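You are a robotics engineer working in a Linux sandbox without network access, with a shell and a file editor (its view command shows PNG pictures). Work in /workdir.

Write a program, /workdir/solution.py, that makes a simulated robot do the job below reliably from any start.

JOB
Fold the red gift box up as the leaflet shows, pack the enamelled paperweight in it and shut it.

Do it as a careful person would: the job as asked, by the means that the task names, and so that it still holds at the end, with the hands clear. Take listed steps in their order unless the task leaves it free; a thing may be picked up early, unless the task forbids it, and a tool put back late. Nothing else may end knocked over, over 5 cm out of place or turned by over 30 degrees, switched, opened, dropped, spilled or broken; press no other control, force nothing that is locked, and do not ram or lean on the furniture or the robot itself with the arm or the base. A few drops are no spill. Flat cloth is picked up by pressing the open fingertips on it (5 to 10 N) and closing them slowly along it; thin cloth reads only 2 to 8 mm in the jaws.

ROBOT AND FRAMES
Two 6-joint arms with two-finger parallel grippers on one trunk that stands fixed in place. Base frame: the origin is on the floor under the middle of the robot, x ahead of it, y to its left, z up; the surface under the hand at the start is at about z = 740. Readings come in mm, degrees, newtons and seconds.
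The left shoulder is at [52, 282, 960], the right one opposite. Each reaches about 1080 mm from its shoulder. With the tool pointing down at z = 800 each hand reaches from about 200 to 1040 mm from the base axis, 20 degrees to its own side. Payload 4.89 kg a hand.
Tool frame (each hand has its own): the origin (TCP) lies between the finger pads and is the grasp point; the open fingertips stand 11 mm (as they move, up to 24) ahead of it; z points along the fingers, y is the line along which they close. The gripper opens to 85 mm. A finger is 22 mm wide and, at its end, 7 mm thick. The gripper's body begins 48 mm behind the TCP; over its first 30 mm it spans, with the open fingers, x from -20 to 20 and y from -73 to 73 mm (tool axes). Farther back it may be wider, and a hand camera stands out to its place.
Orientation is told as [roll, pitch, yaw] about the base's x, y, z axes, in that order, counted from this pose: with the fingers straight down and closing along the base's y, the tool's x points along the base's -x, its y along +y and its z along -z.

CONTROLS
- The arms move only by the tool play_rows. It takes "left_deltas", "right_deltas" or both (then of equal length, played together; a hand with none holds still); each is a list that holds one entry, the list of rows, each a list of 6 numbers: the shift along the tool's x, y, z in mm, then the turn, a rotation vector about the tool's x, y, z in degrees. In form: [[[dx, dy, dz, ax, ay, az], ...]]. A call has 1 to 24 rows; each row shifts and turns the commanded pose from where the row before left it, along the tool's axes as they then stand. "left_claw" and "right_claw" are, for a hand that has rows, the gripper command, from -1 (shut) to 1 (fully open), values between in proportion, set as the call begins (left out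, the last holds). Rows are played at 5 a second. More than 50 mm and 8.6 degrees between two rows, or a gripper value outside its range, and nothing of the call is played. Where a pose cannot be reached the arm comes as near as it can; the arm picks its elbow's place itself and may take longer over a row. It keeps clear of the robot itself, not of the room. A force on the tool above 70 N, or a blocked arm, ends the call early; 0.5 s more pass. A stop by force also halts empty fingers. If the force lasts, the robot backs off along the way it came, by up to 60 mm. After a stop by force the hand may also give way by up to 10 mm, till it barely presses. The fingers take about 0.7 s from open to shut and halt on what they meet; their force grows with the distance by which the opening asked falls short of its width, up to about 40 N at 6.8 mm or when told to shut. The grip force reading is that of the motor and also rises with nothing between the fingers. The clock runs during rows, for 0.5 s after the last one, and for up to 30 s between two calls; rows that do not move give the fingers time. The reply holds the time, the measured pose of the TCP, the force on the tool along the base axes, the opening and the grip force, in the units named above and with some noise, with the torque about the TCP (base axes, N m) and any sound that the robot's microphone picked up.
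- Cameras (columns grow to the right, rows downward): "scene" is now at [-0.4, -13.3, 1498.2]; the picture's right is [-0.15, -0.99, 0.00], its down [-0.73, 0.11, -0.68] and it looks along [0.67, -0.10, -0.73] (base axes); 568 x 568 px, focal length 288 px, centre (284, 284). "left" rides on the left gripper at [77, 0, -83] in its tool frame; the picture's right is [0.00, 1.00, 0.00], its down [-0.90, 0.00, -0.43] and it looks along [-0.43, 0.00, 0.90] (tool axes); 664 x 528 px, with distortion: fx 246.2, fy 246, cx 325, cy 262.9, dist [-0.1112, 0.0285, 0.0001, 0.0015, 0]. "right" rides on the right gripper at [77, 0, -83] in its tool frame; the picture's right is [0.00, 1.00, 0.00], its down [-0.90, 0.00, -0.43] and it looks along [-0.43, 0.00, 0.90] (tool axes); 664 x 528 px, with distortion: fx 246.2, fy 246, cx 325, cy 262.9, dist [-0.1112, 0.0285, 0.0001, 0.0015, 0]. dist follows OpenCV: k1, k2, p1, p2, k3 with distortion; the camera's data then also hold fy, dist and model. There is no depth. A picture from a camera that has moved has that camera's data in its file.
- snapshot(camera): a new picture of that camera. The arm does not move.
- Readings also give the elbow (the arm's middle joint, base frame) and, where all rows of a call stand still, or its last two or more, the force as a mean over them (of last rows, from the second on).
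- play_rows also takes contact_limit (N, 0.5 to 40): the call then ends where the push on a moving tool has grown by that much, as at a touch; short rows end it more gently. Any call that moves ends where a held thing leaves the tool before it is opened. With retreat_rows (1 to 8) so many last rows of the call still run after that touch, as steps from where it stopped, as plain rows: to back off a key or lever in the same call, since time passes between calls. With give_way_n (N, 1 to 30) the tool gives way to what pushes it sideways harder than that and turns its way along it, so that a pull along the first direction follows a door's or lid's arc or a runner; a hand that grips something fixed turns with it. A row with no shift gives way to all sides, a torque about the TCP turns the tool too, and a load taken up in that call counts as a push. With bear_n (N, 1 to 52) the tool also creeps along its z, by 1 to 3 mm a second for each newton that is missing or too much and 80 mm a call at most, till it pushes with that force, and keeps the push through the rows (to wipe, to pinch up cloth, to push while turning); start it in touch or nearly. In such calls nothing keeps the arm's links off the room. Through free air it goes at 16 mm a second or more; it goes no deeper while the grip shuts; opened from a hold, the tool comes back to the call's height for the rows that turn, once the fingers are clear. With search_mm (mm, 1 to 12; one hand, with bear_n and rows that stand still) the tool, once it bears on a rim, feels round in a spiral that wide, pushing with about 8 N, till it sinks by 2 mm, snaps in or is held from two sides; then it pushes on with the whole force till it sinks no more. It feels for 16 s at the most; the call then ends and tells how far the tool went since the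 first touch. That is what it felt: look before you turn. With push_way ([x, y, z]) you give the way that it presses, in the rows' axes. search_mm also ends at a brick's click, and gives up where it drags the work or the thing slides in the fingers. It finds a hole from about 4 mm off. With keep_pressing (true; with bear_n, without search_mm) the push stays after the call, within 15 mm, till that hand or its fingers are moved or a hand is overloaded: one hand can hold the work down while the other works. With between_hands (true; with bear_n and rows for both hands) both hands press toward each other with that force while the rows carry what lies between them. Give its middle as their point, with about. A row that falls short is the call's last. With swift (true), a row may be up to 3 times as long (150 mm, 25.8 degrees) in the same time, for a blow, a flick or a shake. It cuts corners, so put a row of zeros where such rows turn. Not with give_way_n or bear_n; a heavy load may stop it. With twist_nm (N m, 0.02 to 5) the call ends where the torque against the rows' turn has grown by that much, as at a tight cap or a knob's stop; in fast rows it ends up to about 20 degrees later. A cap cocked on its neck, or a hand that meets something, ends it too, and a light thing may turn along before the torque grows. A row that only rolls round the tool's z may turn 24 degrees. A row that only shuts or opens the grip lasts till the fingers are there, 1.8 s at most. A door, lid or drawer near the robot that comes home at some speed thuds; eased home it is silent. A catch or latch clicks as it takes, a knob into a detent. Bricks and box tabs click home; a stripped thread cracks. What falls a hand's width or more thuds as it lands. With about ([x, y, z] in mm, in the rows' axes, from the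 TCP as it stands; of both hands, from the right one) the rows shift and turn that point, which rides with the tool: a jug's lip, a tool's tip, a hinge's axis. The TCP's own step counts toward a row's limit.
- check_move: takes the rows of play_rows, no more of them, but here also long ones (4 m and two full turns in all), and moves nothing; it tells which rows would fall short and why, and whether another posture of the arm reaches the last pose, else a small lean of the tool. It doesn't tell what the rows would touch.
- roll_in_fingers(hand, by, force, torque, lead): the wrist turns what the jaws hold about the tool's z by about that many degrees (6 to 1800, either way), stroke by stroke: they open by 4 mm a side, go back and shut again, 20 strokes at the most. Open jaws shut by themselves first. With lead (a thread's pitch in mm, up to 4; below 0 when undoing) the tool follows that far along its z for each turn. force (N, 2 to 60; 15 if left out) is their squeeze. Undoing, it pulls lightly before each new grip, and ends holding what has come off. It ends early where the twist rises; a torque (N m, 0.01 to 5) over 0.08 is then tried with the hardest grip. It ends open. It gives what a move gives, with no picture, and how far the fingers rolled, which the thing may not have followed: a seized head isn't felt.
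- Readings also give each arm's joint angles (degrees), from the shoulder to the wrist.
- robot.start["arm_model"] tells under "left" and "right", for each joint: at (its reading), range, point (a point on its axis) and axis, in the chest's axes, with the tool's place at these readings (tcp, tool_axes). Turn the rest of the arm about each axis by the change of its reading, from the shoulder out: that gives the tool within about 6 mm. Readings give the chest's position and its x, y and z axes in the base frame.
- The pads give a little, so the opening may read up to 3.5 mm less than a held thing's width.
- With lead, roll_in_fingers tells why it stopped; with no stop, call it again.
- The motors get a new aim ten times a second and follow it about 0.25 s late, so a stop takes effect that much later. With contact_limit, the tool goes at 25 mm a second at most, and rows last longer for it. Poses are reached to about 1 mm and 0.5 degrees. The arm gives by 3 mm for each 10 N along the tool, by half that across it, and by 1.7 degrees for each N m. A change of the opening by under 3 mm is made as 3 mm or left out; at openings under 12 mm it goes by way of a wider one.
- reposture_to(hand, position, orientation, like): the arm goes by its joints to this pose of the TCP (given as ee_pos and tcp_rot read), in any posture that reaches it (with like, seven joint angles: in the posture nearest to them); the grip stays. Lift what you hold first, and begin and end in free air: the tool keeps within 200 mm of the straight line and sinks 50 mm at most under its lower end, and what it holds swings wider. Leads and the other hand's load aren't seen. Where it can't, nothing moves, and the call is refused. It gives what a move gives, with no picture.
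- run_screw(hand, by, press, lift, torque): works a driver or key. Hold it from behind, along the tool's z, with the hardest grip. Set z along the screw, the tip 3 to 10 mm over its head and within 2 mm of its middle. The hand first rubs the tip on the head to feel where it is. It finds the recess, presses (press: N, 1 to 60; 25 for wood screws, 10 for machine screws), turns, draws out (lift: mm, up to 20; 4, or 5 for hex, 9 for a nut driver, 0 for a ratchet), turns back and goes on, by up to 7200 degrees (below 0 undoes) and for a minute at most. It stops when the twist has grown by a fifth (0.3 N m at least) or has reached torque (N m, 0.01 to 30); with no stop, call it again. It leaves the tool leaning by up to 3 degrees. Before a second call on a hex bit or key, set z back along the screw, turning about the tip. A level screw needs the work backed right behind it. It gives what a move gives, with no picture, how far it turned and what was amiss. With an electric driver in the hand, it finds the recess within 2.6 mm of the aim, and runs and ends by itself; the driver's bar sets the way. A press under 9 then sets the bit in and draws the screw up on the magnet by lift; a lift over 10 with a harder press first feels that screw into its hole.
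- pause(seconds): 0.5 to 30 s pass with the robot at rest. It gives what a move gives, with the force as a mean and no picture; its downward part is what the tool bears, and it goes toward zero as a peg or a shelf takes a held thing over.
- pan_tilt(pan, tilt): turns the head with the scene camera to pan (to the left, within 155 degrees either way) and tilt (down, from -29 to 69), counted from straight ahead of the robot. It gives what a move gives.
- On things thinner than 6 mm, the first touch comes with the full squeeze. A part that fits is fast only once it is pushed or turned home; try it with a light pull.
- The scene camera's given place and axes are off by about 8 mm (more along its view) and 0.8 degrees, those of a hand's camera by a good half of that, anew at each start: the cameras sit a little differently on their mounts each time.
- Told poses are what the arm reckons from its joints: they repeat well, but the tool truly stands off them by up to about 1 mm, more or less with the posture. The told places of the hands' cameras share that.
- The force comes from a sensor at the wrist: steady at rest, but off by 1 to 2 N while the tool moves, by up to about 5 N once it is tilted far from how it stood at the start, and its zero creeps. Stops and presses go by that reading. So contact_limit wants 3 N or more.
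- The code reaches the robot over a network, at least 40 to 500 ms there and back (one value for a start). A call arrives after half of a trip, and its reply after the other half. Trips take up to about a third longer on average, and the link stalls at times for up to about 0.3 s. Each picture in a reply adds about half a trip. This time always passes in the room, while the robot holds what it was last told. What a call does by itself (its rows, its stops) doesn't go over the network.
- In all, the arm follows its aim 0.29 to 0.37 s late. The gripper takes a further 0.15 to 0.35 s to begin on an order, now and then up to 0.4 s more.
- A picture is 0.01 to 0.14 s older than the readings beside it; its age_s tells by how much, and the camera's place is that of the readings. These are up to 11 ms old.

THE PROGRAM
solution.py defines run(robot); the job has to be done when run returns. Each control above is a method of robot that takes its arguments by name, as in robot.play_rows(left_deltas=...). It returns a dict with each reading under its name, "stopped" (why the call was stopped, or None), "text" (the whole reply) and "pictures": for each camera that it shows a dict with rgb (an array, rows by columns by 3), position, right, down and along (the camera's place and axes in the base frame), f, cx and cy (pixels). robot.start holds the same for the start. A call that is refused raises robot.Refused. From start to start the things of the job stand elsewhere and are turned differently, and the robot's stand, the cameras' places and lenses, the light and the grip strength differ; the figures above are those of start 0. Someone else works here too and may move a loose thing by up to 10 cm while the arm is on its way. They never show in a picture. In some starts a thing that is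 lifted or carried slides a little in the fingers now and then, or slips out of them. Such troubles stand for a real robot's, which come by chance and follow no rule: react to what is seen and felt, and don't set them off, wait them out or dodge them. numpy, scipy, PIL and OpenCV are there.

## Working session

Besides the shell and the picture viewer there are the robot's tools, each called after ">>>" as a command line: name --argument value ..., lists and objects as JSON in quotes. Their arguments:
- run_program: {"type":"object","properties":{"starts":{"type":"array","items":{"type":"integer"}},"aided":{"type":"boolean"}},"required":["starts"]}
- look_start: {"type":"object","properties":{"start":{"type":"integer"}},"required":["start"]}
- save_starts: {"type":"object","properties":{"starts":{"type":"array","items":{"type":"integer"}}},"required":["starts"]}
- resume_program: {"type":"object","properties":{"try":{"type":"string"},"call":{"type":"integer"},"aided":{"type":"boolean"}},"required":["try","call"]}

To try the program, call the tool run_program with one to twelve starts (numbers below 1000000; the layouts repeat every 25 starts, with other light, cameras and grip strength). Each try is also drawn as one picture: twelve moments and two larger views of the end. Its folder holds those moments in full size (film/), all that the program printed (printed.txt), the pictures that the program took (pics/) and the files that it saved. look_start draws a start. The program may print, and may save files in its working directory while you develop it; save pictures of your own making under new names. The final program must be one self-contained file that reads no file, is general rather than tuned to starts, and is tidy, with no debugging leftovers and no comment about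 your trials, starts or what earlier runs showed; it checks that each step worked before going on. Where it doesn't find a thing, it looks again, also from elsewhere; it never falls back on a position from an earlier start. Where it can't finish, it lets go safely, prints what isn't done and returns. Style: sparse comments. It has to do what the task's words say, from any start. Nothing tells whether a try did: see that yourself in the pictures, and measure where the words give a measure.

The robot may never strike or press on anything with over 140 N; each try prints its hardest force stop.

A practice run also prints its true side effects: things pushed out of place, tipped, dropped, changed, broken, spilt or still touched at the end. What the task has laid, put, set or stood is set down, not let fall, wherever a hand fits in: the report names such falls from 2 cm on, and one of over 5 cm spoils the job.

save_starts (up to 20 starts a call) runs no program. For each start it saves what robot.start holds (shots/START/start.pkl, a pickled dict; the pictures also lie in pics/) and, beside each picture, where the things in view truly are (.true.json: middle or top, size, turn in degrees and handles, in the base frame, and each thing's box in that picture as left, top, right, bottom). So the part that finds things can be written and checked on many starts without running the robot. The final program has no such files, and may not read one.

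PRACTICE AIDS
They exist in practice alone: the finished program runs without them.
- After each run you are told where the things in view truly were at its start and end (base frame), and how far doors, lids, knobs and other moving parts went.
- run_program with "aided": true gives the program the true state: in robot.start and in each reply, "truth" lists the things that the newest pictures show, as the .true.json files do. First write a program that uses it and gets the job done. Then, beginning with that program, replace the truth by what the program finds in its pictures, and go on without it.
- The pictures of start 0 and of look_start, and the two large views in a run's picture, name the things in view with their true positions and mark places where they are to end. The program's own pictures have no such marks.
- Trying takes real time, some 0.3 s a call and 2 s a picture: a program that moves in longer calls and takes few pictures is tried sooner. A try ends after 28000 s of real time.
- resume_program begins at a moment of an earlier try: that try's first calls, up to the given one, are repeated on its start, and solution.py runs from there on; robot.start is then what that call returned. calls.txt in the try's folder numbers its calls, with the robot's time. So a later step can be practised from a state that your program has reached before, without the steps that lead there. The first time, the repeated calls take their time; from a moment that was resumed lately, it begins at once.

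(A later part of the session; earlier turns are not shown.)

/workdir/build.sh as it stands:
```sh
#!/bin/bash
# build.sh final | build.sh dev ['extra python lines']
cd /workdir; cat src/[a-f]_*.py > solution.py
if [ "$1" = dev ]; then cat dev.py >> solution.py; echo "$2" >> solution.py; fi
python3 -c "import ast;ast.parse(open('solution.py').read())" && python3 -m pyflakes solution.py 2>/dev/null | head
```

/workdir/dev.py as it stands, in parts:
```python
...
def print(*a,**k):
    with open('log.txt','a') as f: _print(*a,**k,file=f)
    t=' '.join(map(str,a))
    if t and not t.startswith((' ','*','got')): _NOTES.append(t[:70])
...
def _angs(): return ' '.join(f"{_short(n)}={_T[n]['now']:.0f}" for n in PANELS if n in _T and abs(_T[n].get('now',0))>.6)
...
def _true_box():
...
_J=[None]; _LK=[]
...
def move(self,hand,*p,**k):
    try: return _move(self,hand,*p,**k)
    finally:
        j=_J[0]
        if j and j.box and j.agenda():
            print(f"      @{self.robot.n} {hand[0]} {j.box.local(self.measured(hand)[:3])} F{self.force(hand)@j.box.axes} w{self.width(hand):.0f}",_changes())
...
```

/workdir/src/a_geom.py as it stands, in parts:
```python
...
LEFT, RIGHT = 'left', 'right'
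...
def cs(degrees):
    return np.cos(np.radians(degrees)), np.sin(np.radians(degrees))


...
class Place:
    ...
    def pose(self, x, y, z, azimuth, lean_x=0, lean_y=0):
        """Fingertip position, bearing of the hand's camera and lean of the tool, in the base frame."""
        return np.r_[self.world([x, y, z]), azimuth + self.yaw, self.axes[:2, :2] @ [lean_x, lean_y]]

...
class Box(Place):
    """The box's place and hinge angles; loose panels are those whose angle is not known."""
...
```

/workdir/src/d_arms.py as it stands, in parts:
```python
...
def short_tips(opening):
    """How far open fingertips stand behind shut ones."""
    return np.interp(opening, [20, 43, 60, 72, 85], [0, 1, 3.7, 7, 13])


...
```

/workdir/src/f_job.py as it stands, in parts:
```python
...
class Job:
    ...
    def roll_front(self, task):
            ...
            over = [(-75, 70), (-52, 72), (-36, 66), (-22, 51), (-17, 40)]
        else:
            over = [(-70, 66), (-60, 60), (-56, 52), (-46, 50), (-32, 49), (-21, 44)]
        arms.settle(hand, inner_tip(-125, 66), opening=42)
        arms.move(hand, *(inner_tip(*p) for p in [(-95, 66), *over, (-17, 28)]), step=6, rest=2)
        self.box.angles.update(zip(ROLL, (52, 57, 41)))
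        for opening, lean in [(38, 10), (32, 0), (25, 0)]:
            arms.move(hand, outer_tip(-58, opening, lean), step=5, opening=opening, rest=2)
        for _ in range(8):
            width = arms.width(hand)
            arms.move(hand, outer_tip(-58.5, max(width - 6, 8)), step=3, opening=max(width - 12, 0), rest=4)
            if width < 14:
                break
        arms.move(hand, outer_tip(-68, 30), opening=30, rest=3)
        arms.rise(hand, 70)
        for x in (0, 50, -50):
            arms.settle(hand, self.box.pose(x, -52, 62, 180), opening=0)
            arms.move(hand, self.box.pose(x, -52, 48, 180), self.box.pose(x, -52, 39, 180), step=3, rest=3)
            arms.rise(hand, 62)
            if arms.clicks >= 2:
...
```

>>> resume_program --try "080_start62" --call 222 --aided true

```text
start 62: the program ran to its end; ended at 435 s after 3 calls; force stops 0; side effects: gift is still touched; gift front is still touched; gift inner is still touched; picture: runs/081_start62/film.png
truly, at the start (base frame, mm): red gift box middle [392.0, 5.0, 741.0], turned 17.0 degrees; enamelled paperweight middle [424.0, -205.0, 751.0], turned -6.0 degrees; red gift box inside top [392.0, 6.0, 743.0], turned 17.0 degrees; box leaflet middle [702.0, 27.0, 873.0], turned -109.0 degrees; red gift box right back ear middle [477.0, 113.0, 741.0], turned to 0.0 degrees (shut 90.0, open 0.0); red gift box right side middle [500.0, 39.0, 741.0], turned to 0.0 degrees (shut 90.0, open 0.0); red gift box right lid wing middle [444.0, 182.0, 741.0], turned to 0.0 degrees (shut 90.0, open 0.0); red gift box right front ear middle [524.0, -38.0, 741.0], turned to -0.0 degrees (shut 90.0, open 0.0); red gift box back wall middle [369.0, 80.0, 741.0],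 turned to -0.0 degrees (shut 90.0, open 0.0); red gift box inner wall middle [430.0, -117.0, 741.0], turned to -0.0 degrees (shut 90.0, open 0.0); red gift box lid middle [347.0, 149.0, 741.0], turned to -0.0 degrees (shut 90.0, open 0.0); red gift box wall top middle [423.0, -94.0, 741.0], turned to -0.0 degrees (shut 90.0, open 0.0); red gift box front wall middle [416.0, -70.0, 741.0], turned to -0.0 degrees (shut 90.0, open 0.0); red gift box lid flap middle [327.0, 215.0, 741.0], turned to 0.0 degrees (shut 90.0, open 0.0); red gift box left front ear middle [308.0, -105.0, 741.0], turned to -0.0 degrees (shut 90.0, open 0.0); red gift box left back ear middle [261.0, 45.0, 741.0], turned to 0.0 degrees (shut 90.0, open 0.0)
truly, at the end (base frame, mm): red gift box middle [394.0, 4.0, 741.0], turned 17.0 degrees; enamelled paperweight middle [424.0, -205.0, 751.0], turned -6.0 degrees; red gift box inside top [393.0, 6.0, 743.0], turned 17.0 degrees; red gift box inner wall middle [407.0, -38.0, 765.0], turned to 71.6 degrees (shut 90.0, open 0.0); red gift box wall top middle [410.0, -48.0, 785.0], turned to 89.6 degrees (shut 90.0, open 0.0); red gift box front wall middle [411.0, -51.0, 763.0], turned to 88.4 degrees (shut 90.0, open 0.0); red gift box back wall middle [371.0, 79.0, 741.0], turned to 0.3 degrees (shut 90.0, open 0.0); red gift box left front ear middle [348.0, -66.0, 763.0], turned to 89.5 degrees (shut 90.0, open 0.0); red gift box left back ear middle [314.0, 34.0, 763.0], turned to 91.5 degrees (shut 90.0, open 0.0); red gift box right back ear middle [442.0, 74.0, 763.0], turned to 91.4 degrees (shut 90.0, open 0.0); red gift box left side middle [306.0, -23.0, 763.0], turned to 90.2 degrees (shut 90.0, open 0.0); red gift box right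 side middle [481.0, 31.0, 763.0], turned to 90.2 degrees (shut 90.0, open 0.0); red gift box lid middle [349.0, 148.0, 742.0], turned to -0.0 degrees (shut 90.0, open 0.0); red gift box left lid wing middle [250.0, 121.0, 742.0], turned to 0.4 degrees (shut 90.0, open 0.0); red gift box right lid wing middle [446.0, 181.0, 742.0], turned to 0.4 degrees (shut 90.0, open 0.0); red gift box lid flap middle [329.0, 214.0, 742.0], turned to 0.1 degrees (shut 90.0, open 0.0)
truly, parts that move: red gift box right back ear turns from 90 (shut) to 0 (open) degrees: 0 at the start, -27.9 to 157.1 on the way, 91.4 at the end; red gift box right side turns from 90 (shut) to 0 (open) degrees: 0 at the start, 0 to 146.5 on the way, 90.2 at the end; red gift box right lid wing turns from 90 (shut) to 0 (open) degrees: 0 at the start, 0 to 0.4 on the way, 0.4 at the end; red gift box right front ear turns from 90 (shut) to 0 (open) degrees: -0 at the start, -27.9 to 158.6 on the way, 89.5 at the end; red gift box back wall turns from 90 (shut) to 0 (open) degrees: -0 at the start, -0.1 to 0.3 on the way, 0.3 at the end; red gift box inner wall turns from 90 (shut) to 0 (open) degrees: -0 at the start, -0.8 to 71.6 on the way, 71.6 at the end; red gift box lid turns from 90 (shut) to 0 (open) degrees: -0 at the start, -0.1 to 0.2 on the way, -0 at the end; red gift box wall top turns from 90 (shut) to 0 (open) degrees: -0 at the start, -0.6 to 98.5 on the way, 89.6 at the end
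clock: 434.2
left_ee_pos: [381.3, 42.2, 768.2]
left_tcp_rot: [0.7, -28 | fw=88 wt=90 iw=71 s+=90 fe+=90 be+=91 s-=90 fe-=90 be-=92 tip [  0.4 -
fw=88 wt=90 iw=71 s+=90 fe+=90 be+=91 s-=90 fe-=90 be-=92
```

```bash
cd /workdir && cat runs/081_start62/log.txt | cut -c1-400; python3 -c "
from PIL import Image
import glob
fs=sorted(glob.glob('runs/081_start62/pics/*.png'))[-3:-1]+['runs/080_start62/pics/231_right.png','runs/080_start62/pics/293_left.png','runs/080_start62/pics/290_left.png','runs/080_start62/pics/301_right.png']
W=Image.new('RGB',(664*3,528*2))
for k,f in enumerate(fs): W.paste(Image.open(f),(664*(k%3),528*(k//3)))
W.save('tmp/a.png')"
```

```text
clock: 434.2
left_ee_pos: [381.3, 42.2, 768.2]
left_tcp_rot: [0.7, -28.7, -73.2]
left_force: [-3.2, 1.4, 40.3]
left_mean force: [-3.19, 1.62, 40.5]
left_still pressing with: 40
left_ft_torque: [-0.05, -0.12, 0.13]
left_width: 0.0
left_gripper_force: 11.5
left_joint angles: [23.1, 28.8, 0.0, 141.1, 189.7, 68.8, -46.2]
left_elbow: [246.1, 332.9, 1331.9]
right_ee_pos: [408.2, -42.2, 774.5]
right_tcp_rot: [0.9, 0.1, 17.2]
right_force: [-1.6, 4.4, 4.0]
right_mean force: [-1.55, 4.8, 5.08]
right_ft_torque: [0.42, -0.18, -0.07]
right_width: 21.2
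right_gripper_force: 18.1
right_joint angles: [31.7, 25.2, 0.0, 121.7, 147.0, 89.1, 14.5]
right_elbow: [210.2, -319.0, 1344.9]
right joints allow a turn about the tool's z of: [160.0, -190.0]
chest position: [-0.6, -0.0, 960.0]
chest axes: [[1.0, 0.0, 0.0006], [0.0, 1.0, -0.0001], [-0.0006, 0.0001, 1.0]]
head pan, tilt: [-3.1, 59.6]
fw=88 wt=90 iw=71 s+=90 fe+=90 be+=91 s-=90 fe-=90 be-=92 tip [  0.4 -48.1  10.5] w 21.2 left [-0.3 28.6  7.2] [393.6   4.  740. ] 17.052593380643337
```

View /workdir/tmp/a.png

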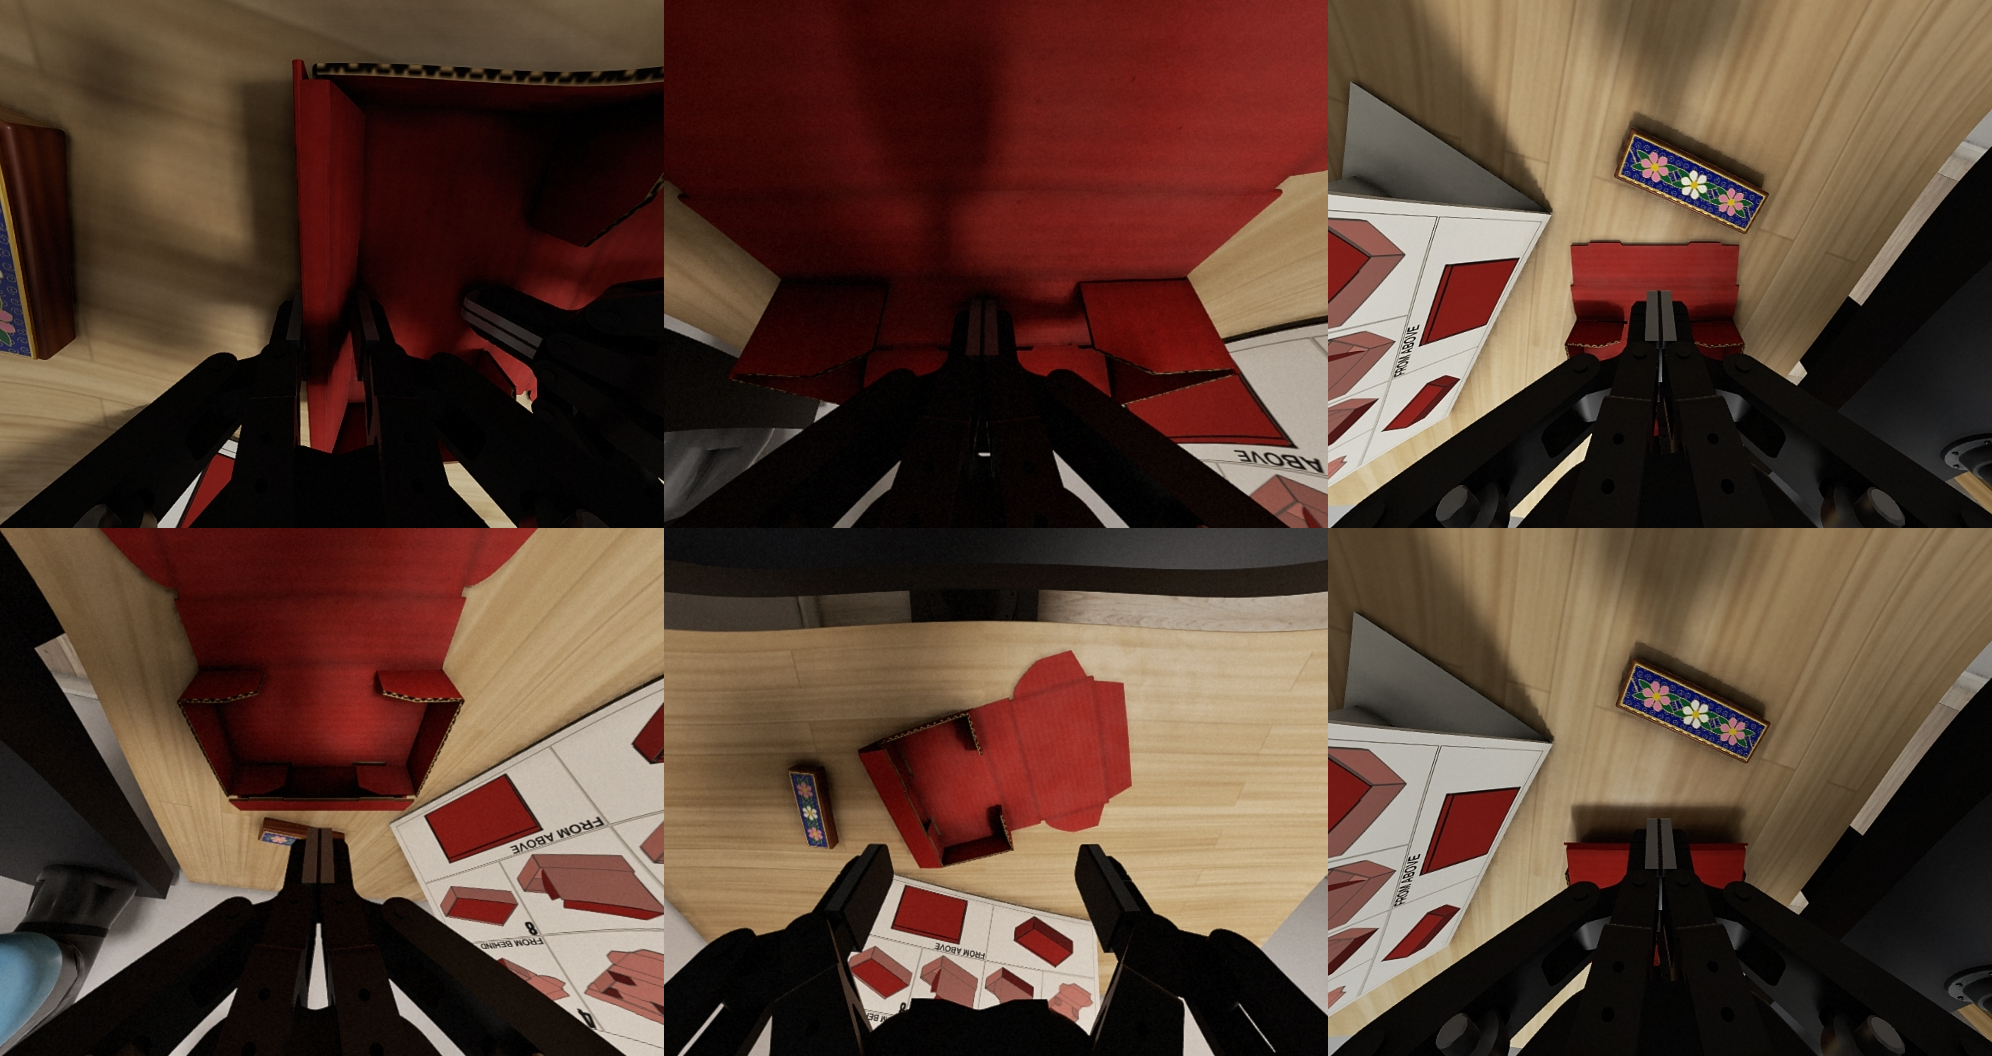

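```bash
cd /workdir && cat > tmp/p_s.py <<'EOF'
def _probe(robot):
    robot.snapshot(camera='right')
    job=self=Job(robot); _J[0]=job; arms=job.arms; hand=RIGHT
    t=_true_box(); job.box=Box(*t.origin[:2],t.yaw)
    def outer_tip(y, opening, lean=0):
        c, s = cs(lean)
        return self.box.pose(0, y + opening / 2 * c, 9 + opening / 2 * s - short_tips(opening), 180, 0, -lean)
    arms.aim[hand]=outer_tip(-58.5,15.5)+[0,0,0,0,0,0]
    for k in range(8):
        width = arms.width(hand)
        V(arms,hand,outer_tip,width,k)
        print('   grip',arms.now['right_gripper_force'],arms.width(hand),_angs()[:20])
        if width < 14:
            break
_run=_probe
EOF
./build.sh dev "exec(open('/workdir/tmp/p_s.py').read())
def V(arms,hand,outer_tip,width,k): arms.move(hand, outer_tip(-58.5, max(width - 6, 8)), step=3, opening=max(width - 12, 0), rest=4)"
```

```text
(no output)
```

>>> resume_program --try "080_start62" --call 222 --aided true

```text
start 62: the program ran to its end; ended at 450 s after 9 calls; force stops 0; side effects: gift is still touched; gift front is still touched; gift inner is still touched; picture: runs/082_start62/film.png
truly, at the start (base frame, mm): red gift box middle [392.0, 5.0, 741.0], turned 17.0 degrees; enamelled paperweight middle [424.0, -205.0, 751.0], turned -6.0 degrees; red gift box inside top [392.0, 6.0, 743.0], turned 17.0 degrees; box leaflet middle [702.0, 27.0, 873.0], turned -109.0 degrees; red gift box right back ear middle [477.0, 113.0, 741.0], turned to 0.0 degrees (shut 90.0, open 0.0); red gift box right side middle [500.0, 39.0, 741.0], turned to 0.0 degrees (shut 90.0, open 0.0); red gift box right lid wing middle [444.0, 182.0, 741.0], turned to 0.0 degrees (shut 90.0, open 0.0); red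 gift box right front ear middle [524.0, -38.0, 741.0], turned to -0.0 degrees (shut 90.0, open 0.0); red gift box back wall middle [369.0, 80.0, 741.0], turned to -0.0 degrees (shut 90.0, open 0.0); red gift box inner wall middle [430.0, -117.0, 741.0], turned to -0.0 degrees (shut 90.0, open 0.0); red gift box lid middle [347.0, 149.0, 741.0], turned to -0.0 degrees (shut 90.0, open 0.0); red gift box wall top middle [423.0, -94.0, 741.0], turned to -0.0 degrees (shut 90.0, open 0.0); red gift box front wall middle [416.0, -70.0, 741.0], turned to -0.0 degrees (shut 90.0, open 0.0); red gift box lid flap middle [327.0, 215.0, 741.0], turned to 0.0 degrees (shut 90.0, open 0.0); red gift box left front ear middle [308.0, -105.0, 741.0], turned to -0.0 degrees (shut 90.0, open 0.0); red gift box left back ear middle [261.0, 45.0, 741.0], turned to 0.0 degrees (shut 90.0, open 0.0)
truly, at the end (base frame, mm): red gift box middle [394.0, 4.0, 741.0], turned 17.0 degrees; enamelled paperweight middle [424.0, -205.0, 751.0], turned -6.0 degrees; red gift box inside top [393.0, 5.0, 743.0], turned 17.0 degrees; red gift box inner wall middle [408.0, -41.0, 766.0], turned to 95.5 degrees (shut 90.0, open 0.0); red gift box wall top middle [410.0, -48.0, 785.0], turned to 74.7 degrees (shut 90.0, open 0.0); red gift box front wall middle [411.0, -51.0, 763.0], turned to 88.8 degrees (shut 90.0, open 0.0); red gift box back wall middle [371.0, 79.0, 741.0], turned to 0.3 degrees (shut 90.0, open 0.0); red gift box left front ear middle [348.0, -66.0, 764.0], turned to 89.5 degrees (shut 90.0, open 0.0); red gift box left back ear middle [314.0, 34.0, 763.0], turned to 91.5 degrees (shut 90.0, open 0.0); red gift box right back ear middle [443.0, 74.0, 763.0], turned to 91.4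 degrees (shut 90.0, open 0.0); red gift box left side middle [306.0, -23.0, 763.0], turned to 88.5 degrees (shut 90.0, open 0.0); red gift box right side middle [482.0, 31.0, 763.0], turned to 88.3 degrees (shut 90.0, open 0.0); red gift box lid middle [349.0, 148.0, 742.0], turned to -0.0 degrees (shut 90.0, open 0.0); red gift box left lid wing middle [251.0, 120.0, 742.0], turned to 0.4 degrees (shut 90.0, open 0.0); red gift box right lid wing middle [446.0, 181.0, 742.0], turned to 0.4 degrees (shut 90.0, open 0.0); red gift box lid flap middle [329.0, 214.0, 742.0], turned to 0.1 degrees (shut 90.0, open 0.0)
truly, parts that move: red gift box right back ear turns from 90 (shut) to 0 (open) degrees: 0 at the start, 0 to 91.4 on the way, 91.4 at the end; red gift box right side turns from 90 (shut) to 0 (open) degrees: 0 at the start, 0 to 90.2 on the way, 88.3 at the end; red gift box right lid wing turns from 90 (shut) to 0 (open) degrees: 0 at the start, 0 to 0.4 on the way, 0.4 at the end; red gift box right front ear turns from 90 (shut) to 0 (open) degrees: -0 at the start, -0 to -0 on the way, -0 at the end; red gift box back wall turns from 90 (shut) to 0 (open) degrees: -0 at the start, -0 to 0.3 on the way, 0.3 at the end; red gift box inner wall turns from 90 (shut) to 0 (open) degrees: -0 at the start, -0 to 95.5 on the way, 95.5 at the end; red gift box lid turns from 90 (shut) to 0 (open) degrees: -0 at the start, -0 to -0 on the way, -0 at the end; red gift box wall top turns from 90 (shut) to 0 (open) degrees: -0 at the start, -0 to 90.6 on the way, 74.7 at the end

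fw=89 wt=75 iw=96 s+=88 be+=91 s-=88 fe-=90 be-=92
```

```bash
cd /workdir && cat runs/082_start62/log.txt | cut -c1-120; ./build.sh dev "exec(open('/workdir/tmp/p_s.py').read())
def V(arms,hand,outer_tip,width,k): arms.move(hand, outer_tip(-58.5, max(width - 6, 8)), step=3, opening=0, rest=4)"
```

```text
      @2 r [  0.4 -48.4  10.5] F[-0.3  3.4  5.6] w21 fw=88 wt=89 iw=73 s+=90 be+=91 s-=90 fe-=90 be-=92 pw[ 424. -205.  
   grip 17.4 20.7 fw=88 wt=89 iw=73 s+
      @3 r [  0.4 -48.6  10.5] F[0.  2.8 6.8] w20 iw=74
   grip 16.9 20.4 fw=88 wt=88 iw=74 s+
      @4 r [  0.3 -48.6  10.3] F[0.5 2.  6.8] w20 wt=87 iw=76
   grip 16.1 20.1 fw=88 wt=87 iw=76 s+
      @5 r [  0.4 -49.7  10.5] F[-1.6  0.7  7.6] w18 wt=81 iw=86 s+=88 s-=88
   grip 17.6 18.0 fw=88 wt=81 iw=86 s+
      @6 r [  0.4 -50.2  10.5] F[0.5 1.  7.4] w17 wt=78 iw=90
   grip 15.6 17.2 fw=89 wt=78 iw=90 s+
      @7 r [  0.6 -50.8  10.7] F[0.7 1.7 7.5] w16 iw=92
   grip 14.4 16.3 fw=89 wt=77 iw=92 s+
      @8 r [  0.5 -51.1  10.7] F[-1.8  2.3  5.1] w16 wt=75 iw=95
   grip 13.2 15.6 fw=89 wt=75 iw=95 s+
      @9 r [  0.6 -51.2  10.7] F[-0.4  2.8  3.4] w16 
   grip 12.2 15.6 fw=89 wt=75 iw=96 s+
```

>>> resume_program --try "080_start62" --call 222 --aided true

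```text
start 62: the program ran to its end; ended at 450 s after 9 calls; force stops 0; side effects: gift is still touched; gift front is still touched; gift inner is still touched; picture: runs/083_start62/film.png
truly, at the start (base frame, mm): red gift box middle [392.0, 5.0, 741.0], turned 17.0 degrees; enamelled paperweight middle [424.0, -205.0, 751.0], turned -6.0 degrees; red gift box inside top [392.0, 6.0, 743.0], turned 17.0 degrees; box leaflet middle [702.0, 27.0, 873.0], turned -109.0 degrees; red gift box right back ear middle [477.0, 113.0, 741.0], turned to 0.0 degrees (shut 90.0, open 0.0); red gift box right side middle [500.0, 39.0, 741.0], turned to 0.0 degrees (shut 90.0, open 0.0); red gift box right lid wing middle [444.0, 182.0, 741.0], turned to 0.0 degrees (shut 90.0, open 0.0); red gift box right front ear middle [524.0, -38.0, 741.0], turned to -0.0 degrees (shut 90.0, open 0.0); red gift box back wall middle [369.0, 80.0, 741.0], turned to -0.0 degrees (shut 90.0, open 0.0); red gift box inner wall middle [430.0, -117.0, 741.0], turned to -0.0 degrees (shut 90.0, open 0.0); red gift box lid middle [347.0, 149.0, 741.0], turned to -0.0 degrees (shut 90.0, open 0.0); red gift box wall top middle [423.0, -94.0, 741.0], turned to -0.0 degrees (shut 90.0, open 0.0); red gift box front wall middle [416.0, -70.0, 741.0], turned to -0.0 degrees (shut 90.0, open 0.0); red gift box lid flap middle [327.0, 215.0, 741.0], turned to 0.0 degrees (shut 90.0, open 0.0); red gift box left front ear middle [308.0, -105.0, 741.0], turned to -0.0 degrees (shut 90.0, open 0.0); red gift box left back ear middle [261.0, 45.0, 741.0], turned to 0.0 degrees (shut 90.0, open 0.0)
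truly, at the end (base frame, mm): red gift box middle [394.0, 4.0, 741.0], turned 17.0 degrees; enamelled paperweight middle [424.0, -205.0, 751.0], turned -6.0 degrees; red gift box inside top [393.0, 5.0, 743.0], turned 17.0 degrees; red gift box inner wall middle [408.0, -41.0, 766.0], turned to 95.5 degrees (shut 90.0, open 0.0); red gift box wall top middle [410.0, -48.0, 785.0], turned to 74.7 degrees (shut 90.0, open 0.0); red gift box front wall middle [411.0, -51.0, 763.0], turned to 88.8 degrees (shut 90.0, open 0.0); red gift box back wall middle [371.0, 79.0, 741.0], turned to 0.3 degrees (shut 90.0, open 0.0); red gift box left front ear middle [348.0, -66.0, 764.0], turned to 89.5 degrees (shut 90.0, open 0.0); red gift box left back ear middle [314.0, 34.0, 763.0], turned to 91.5 degrees (shut 90.0, open 0.0); red gift box right back ear middle [443.0, 74.0, 763.0], turned to 91.4 degrees (shut 90.0, open 0.0); red gift box left side middle [306.0, -23.0, 763.0], turned to 88.5 degrees (shut 90.0, open 0.0); red gift box right side middle [482.0, 31.0, 763.0], turned to 88.3 degrees (shut 90.0, open 0.0); red gift box lid middle [349.0, 148.0, 742.0], turned to -0.0 degrees (shut 90.0, open 0.0); red gift box left lid wing middle [251.0, 120.0, 742.0], turned to 0.4 degrees (shut 90.0, open 0.0); red gift box right lid wing middle [446.0, 181.0, 742.0], turned to 0.4 degrees (shut 90.0, open 0.0); red gift box lid flap middle [329.0, 214.0, 742.0], turned to 0.1 degrees (shut 90.0, open 0.0)
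truly, parts that move: red gift box right back ear turns from 90 (shut) to 0 (open) degrees: 0 at the start, 0 to 91.4 on the way, 91.4 at the end; red gift box right side turns from 90 (shut) to 0 (open) degrees: 0 at the start, 0 to 90.2 on the way, 88.3 at the end; red gift box right lid wing turns from 90 (shut) to 0 (open) degrees: 0 at the start, 0 to 0.4 on the way, 0.4 at the end; red gift box right front ear turns from 90 (shut) to 0 (open) degrees: -0 at the start, -0 to -0 on the way, -0 at the end; red gift box back wall turns from 90 (shut) to 0 (open) degrees: -0 at the start, -0 to 0.3 on the way, 0.3 at the end; red gift box inner wall turns from 90 (shut) to 0 (open) degrees: -0 at the start, -0 to 95.5 on the way, 95.5 at the end; red gift box lid turns from 90 (shut) to 0 (open) degrees: -0 at the start, -0 to -0 on the way, -0 at the end; red gift box wall top turns from 90 (shut) to 0 (open) degrees: -0 at the start, -0 to 90.6 on the way, 74.7 at the end

fw=89 wt=75 iw=96 s+=88 be+=91 s-=88 fe-=90 be-=92
```

```bash
cd /workdir && cat runs/083_start62/log.txt | cut -c1-120; ./build.sh dev "exec(open('/workdir/tmp/p_s.py').read())
def V(arms,hand,outer_tip,width,k): arms.move(hand, outer_tip(-58.5, max(width - 6, 8))+[0,0,3.0,0,0,0], step=3, opening=max(width - 12, 0), rest=4)"
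```

```text
      @2 r [  0.4 -48.4  10.5] F[-0.3  3.4  5.6] w21 fw=88 wt=89 iw=73 s+=90 be+=91 s-=90 fe-=90 be-=92 pw[ 424. -205.  
   grip 17.4 20.7 fw=88 wt=89 iw=73 s+
      @3 r [  0.4 -48.6  10.5] F[0.  2.8 6.8] w20 iw=74
   grip 16.9 20.4 fw=88 wt=88 iw=74 s+
      @4 r [  0.3 -48.6  10.3] F[0.5 2.  6.8] w20 wt=87 iw=76
   grip 16.1 20.1 fw=88 wt=87 iw=76 s+
      @5 r [  0.4 -49.7  10.5] F[-1.6  0.7  7.6] w18 wt=81 iw=86 s+=88 s-=88
   grip 17.6 18.0 fw=88 wt=81 iw=86 s+
      @6 r [  0.4 -50.2  10.5] F[0.5 1.  7.4] w17 wt=78 iw=90
   grip 15.6 17.2 fw=89 wt=78 iw=90 s+
      @7 r [  0.6 -50.8  10.7] F[0.7 1.7 7.5] w16 iw=92
   grip 14.4 16.3 fw=89 wt=77 iw=92 s+
      @8 r [  0.5 -51.1  10.7] F[-1.8  2.3  5.1] w16 wt=75 iw=95
   grip 13.2 15.6 fw=89 wt=75 iw=95 s+
      @9 r [  0.6 -51.2  10.7] F[-0.4  2.8  3.4] w16 
   grip 12.2 15.6 fw=89 wt=75 iw=96 s+
```

>>> resume_program --try "080_start62" --call 222 --aided true

```text
start 62: the program ran to its end; ended at 444 s after 5 calls; force stops 0; side effects: gift is still touched; gift front is still touched; gift inner is still touched; picture: runs/084_start62/film.png
truly, at the start (base frame, mm): red gift box middle [392.0, 5.0, 741.0], turned 17.0 degrees; enamelled paperweight middle [424.0, -205.0, 751.0], turned -6.0 degrees; red gift box inside top [392.0, 6.0, 743.0], turned 17.0 degrees; box leaflet middle [702.0, 27.0, 873.0], turned -109.0 degrees; red gift box right back ear middle [477.0, 113.0, 741.0], turned to 0.0 degrees (shut 90.0, open 0.0); red gift box right side middle [500.0, 39.0, 741.0], turned to 0.0 degrees (shut 90.0, open 0.0); red gift box right lid wing middle [444.0, 182.0, 741.0], turned to 0.0 degrees (shut 90.0, open 0.0); red gift box right front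 ear middle [524.0, -38.0, 741.0], turned to -0.0 degrees (shut 90.0, open 0.0); red gift box back wall middle [369.0, 80.0, 741.0], turned to -0.0 degrees (shut 90.0, open 0.0); red gift box inner wall middle [430.0, -117.0, 741.0], turned to -0.0 degrees (shut 90.0, open 0.0); red gift box lid middle [347.0, 149.0, 741.0], turned to -0.0 degrees (shut 90.0, open 0.0); red gift box wall top middle [423.0, -94.0, 741.0], turned to -0.0 degrees (shut 90.0, open 0.0); red gift box front wall middle [416.0, -70.0, 741.0], turned to -0.0 degrees (shut 90.0, open 0.0); red gift box lid flap middle [327.0, 215.0, 741.0], turned to 0.0 degrees (shut 90.0, open 0.0); red gift box left front ear middle [308.0, -105.0, 741.0], turned to -0.0 degrees (shut 90.0, open 0.0); red gift box left back ear middle [261.0, 45.0, 741.0], turned to 0.0 degrees (shut 90.0, open 0.0)
truly, at the end (base frame, mm): red gift box middle [394.0, 4.0, 741.0], turned 17.0 degrees; enamelled paperweight middle [424.0, -205.0, 751.0], turned -6.0 degrees; red gift box inside top [393.0, 5.0, 743.0], turned 17.0 degrees; red gift box inner wall middle [409.0, -44.0, 765.0], turned to 107.9 degrees (shut 90.0, open 0.0); red gift box wall top middle [409.0, -47.0, 786.0], turned to 72.3 degrees (shut 90.0, open 0.0); red gift box front wall middle [410.0, -50.0, 763.0], turned to 89.9 degrees (shut 90.0, open 0.0); red gift box back wall middle [371.0, 79.0, 741.0], turned to 0.4 degrees (shut 90.0, open 0.0); red gift box left front ear middle [347.0, -66.0, 764.0], turned to 89.6 degrees (shut 90.0, open 0.0); red gift box left back ear middle [314.0, 34.0, 763.0], turned to 91.5 degrees (shut 90.0, open 0.0); red gift box right back ear middle [443.0, 74.0, 763.0], turned to 91.4 degrees (shut 90.0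, open 0.0); red gift box left side middle [306.0, -23.0, 763.0], turned to 88.5 degrees (shut 90.0, open 0.0); red gift box right side middle [482.0, 31.0, 763.0], turned to 88.3 degrees (shut 90.0, open 0.0); red gift box lid middle [349.0, 148.0, 742.0], turned to -0.0 degrees (shut 90.0, open 0.0); red gift box left lid wing middle [250.0, 120.0, 742.0], turned to 0.4 degrees (shut 90.0, open 0.0); red gift box right lid wing middle [446.0, 181.0, 742.0], turned to 0.4 degrees (shut 90.0, open 0.0); red gift box lid flap middle [329.0, 214.0, 742.0], turned to 0.1 degrees (shut 90.0, open 0.0)
truly, parts that move: red gift box right back ear turns from 90 (shut) to 0 (open) degrees: 0 at the start, 0 to 91.4 on the way, 91.4 at the end; red gift box right side turns from 90 (shut) to 0 (open) degrees: 0 at the start, 0 to 90.2 on the way, 88.3 at the end; red gift box right lid wing turns from 90 (shut) to 0 (open) degrees: 0 at the start, 0 to 0.4 on the way, 0.4 at the end; red gift box right front ear turns from 90 (shut) to 0 (open) degrees: -0 at the start, -0 to -0 on the way, -0 at the end; red gift box back wall turns from 90 (shut) to 0 (open) degrees: -0 at the start, -0 to 0.4 on the way, 0.4 at the end; red gift box inner wall turns from 90 (shut) to 0 (open) degrees: -0 at the start, -0 to 108.3 on the way, 107.9 at the end; red gift box lid turns from 90 (shut) to 0 (open) degrees: -0 at the start, -0 to -0 on the way, -0 at the end; red gift box wall top turns from 90 (shut) to 0 (open) degrees: -0 at the start, -0 to 90.6 on the way, 72.3 at the end

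fw=90 wt=72 iw=108 s+=88 be+=91 s-=88 fe-=90 be-=92
```

```bash
cd /workdir && cat runs/084_start62/log.txt | cut -c1-120
```

```text
      @2 r [  0.5 -49.9  10.8] F[ 2.2 -1.4 -3.1] w18 fw=89 wt=79 iw=88 s+=88 be+=91 s-=88 fe-=90 be-=92 pw[ 424. -205.  
   grip 16.9 17.7 fw=89 wt=79 iw=88 s+
      @3 r [  0.4 -51.   11. ] F[-1.2  2.3 -4.5] w16 wt=75 iw=95
   grip 13.3 15.6 fw=89 wt=75 iw=95 s+
      @4 r [  0.5 -53.9  11.5] F[ 0.2 -1.8 -2.5] w9 wt=72 iw=108
   grip 12.9 9.2 fw=90 wt=72 iw=108 s
      @5 r [  0.4 -54.   11.5] F[ 2.7  0.9 -3.2] w9 
   grip 21.1 9.2 fw=90 wt=72 iw=108 s
```

```bash
cd /workdir && python3 - <<'EOF'
import sys; sys.path.insert(0,'tmp'); from ed import *
sub(F,"""        for _ in range(8):
            width = arms.width(hand)
            arms.move(hand, outer_tip(-58.5, max(width - 6, 8)), step=3, opening=max(width - 12, 0), rest=4)
""","""        for _ in range(10):
            # A slight lift keeps the tabs from jamming on the base before they reach their slots.
            width = arms.width(hand)
            arms.move(hand, outer_tip(-58.5, max(width - 6, 8)) + [0, 0, 3 * (width < 23), 0, 0, 0],
                      step=3, opening=max(width - 12, 0), rest=4)
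""")
EOF
./build.sh dev ""
```

```text
(no output)
```

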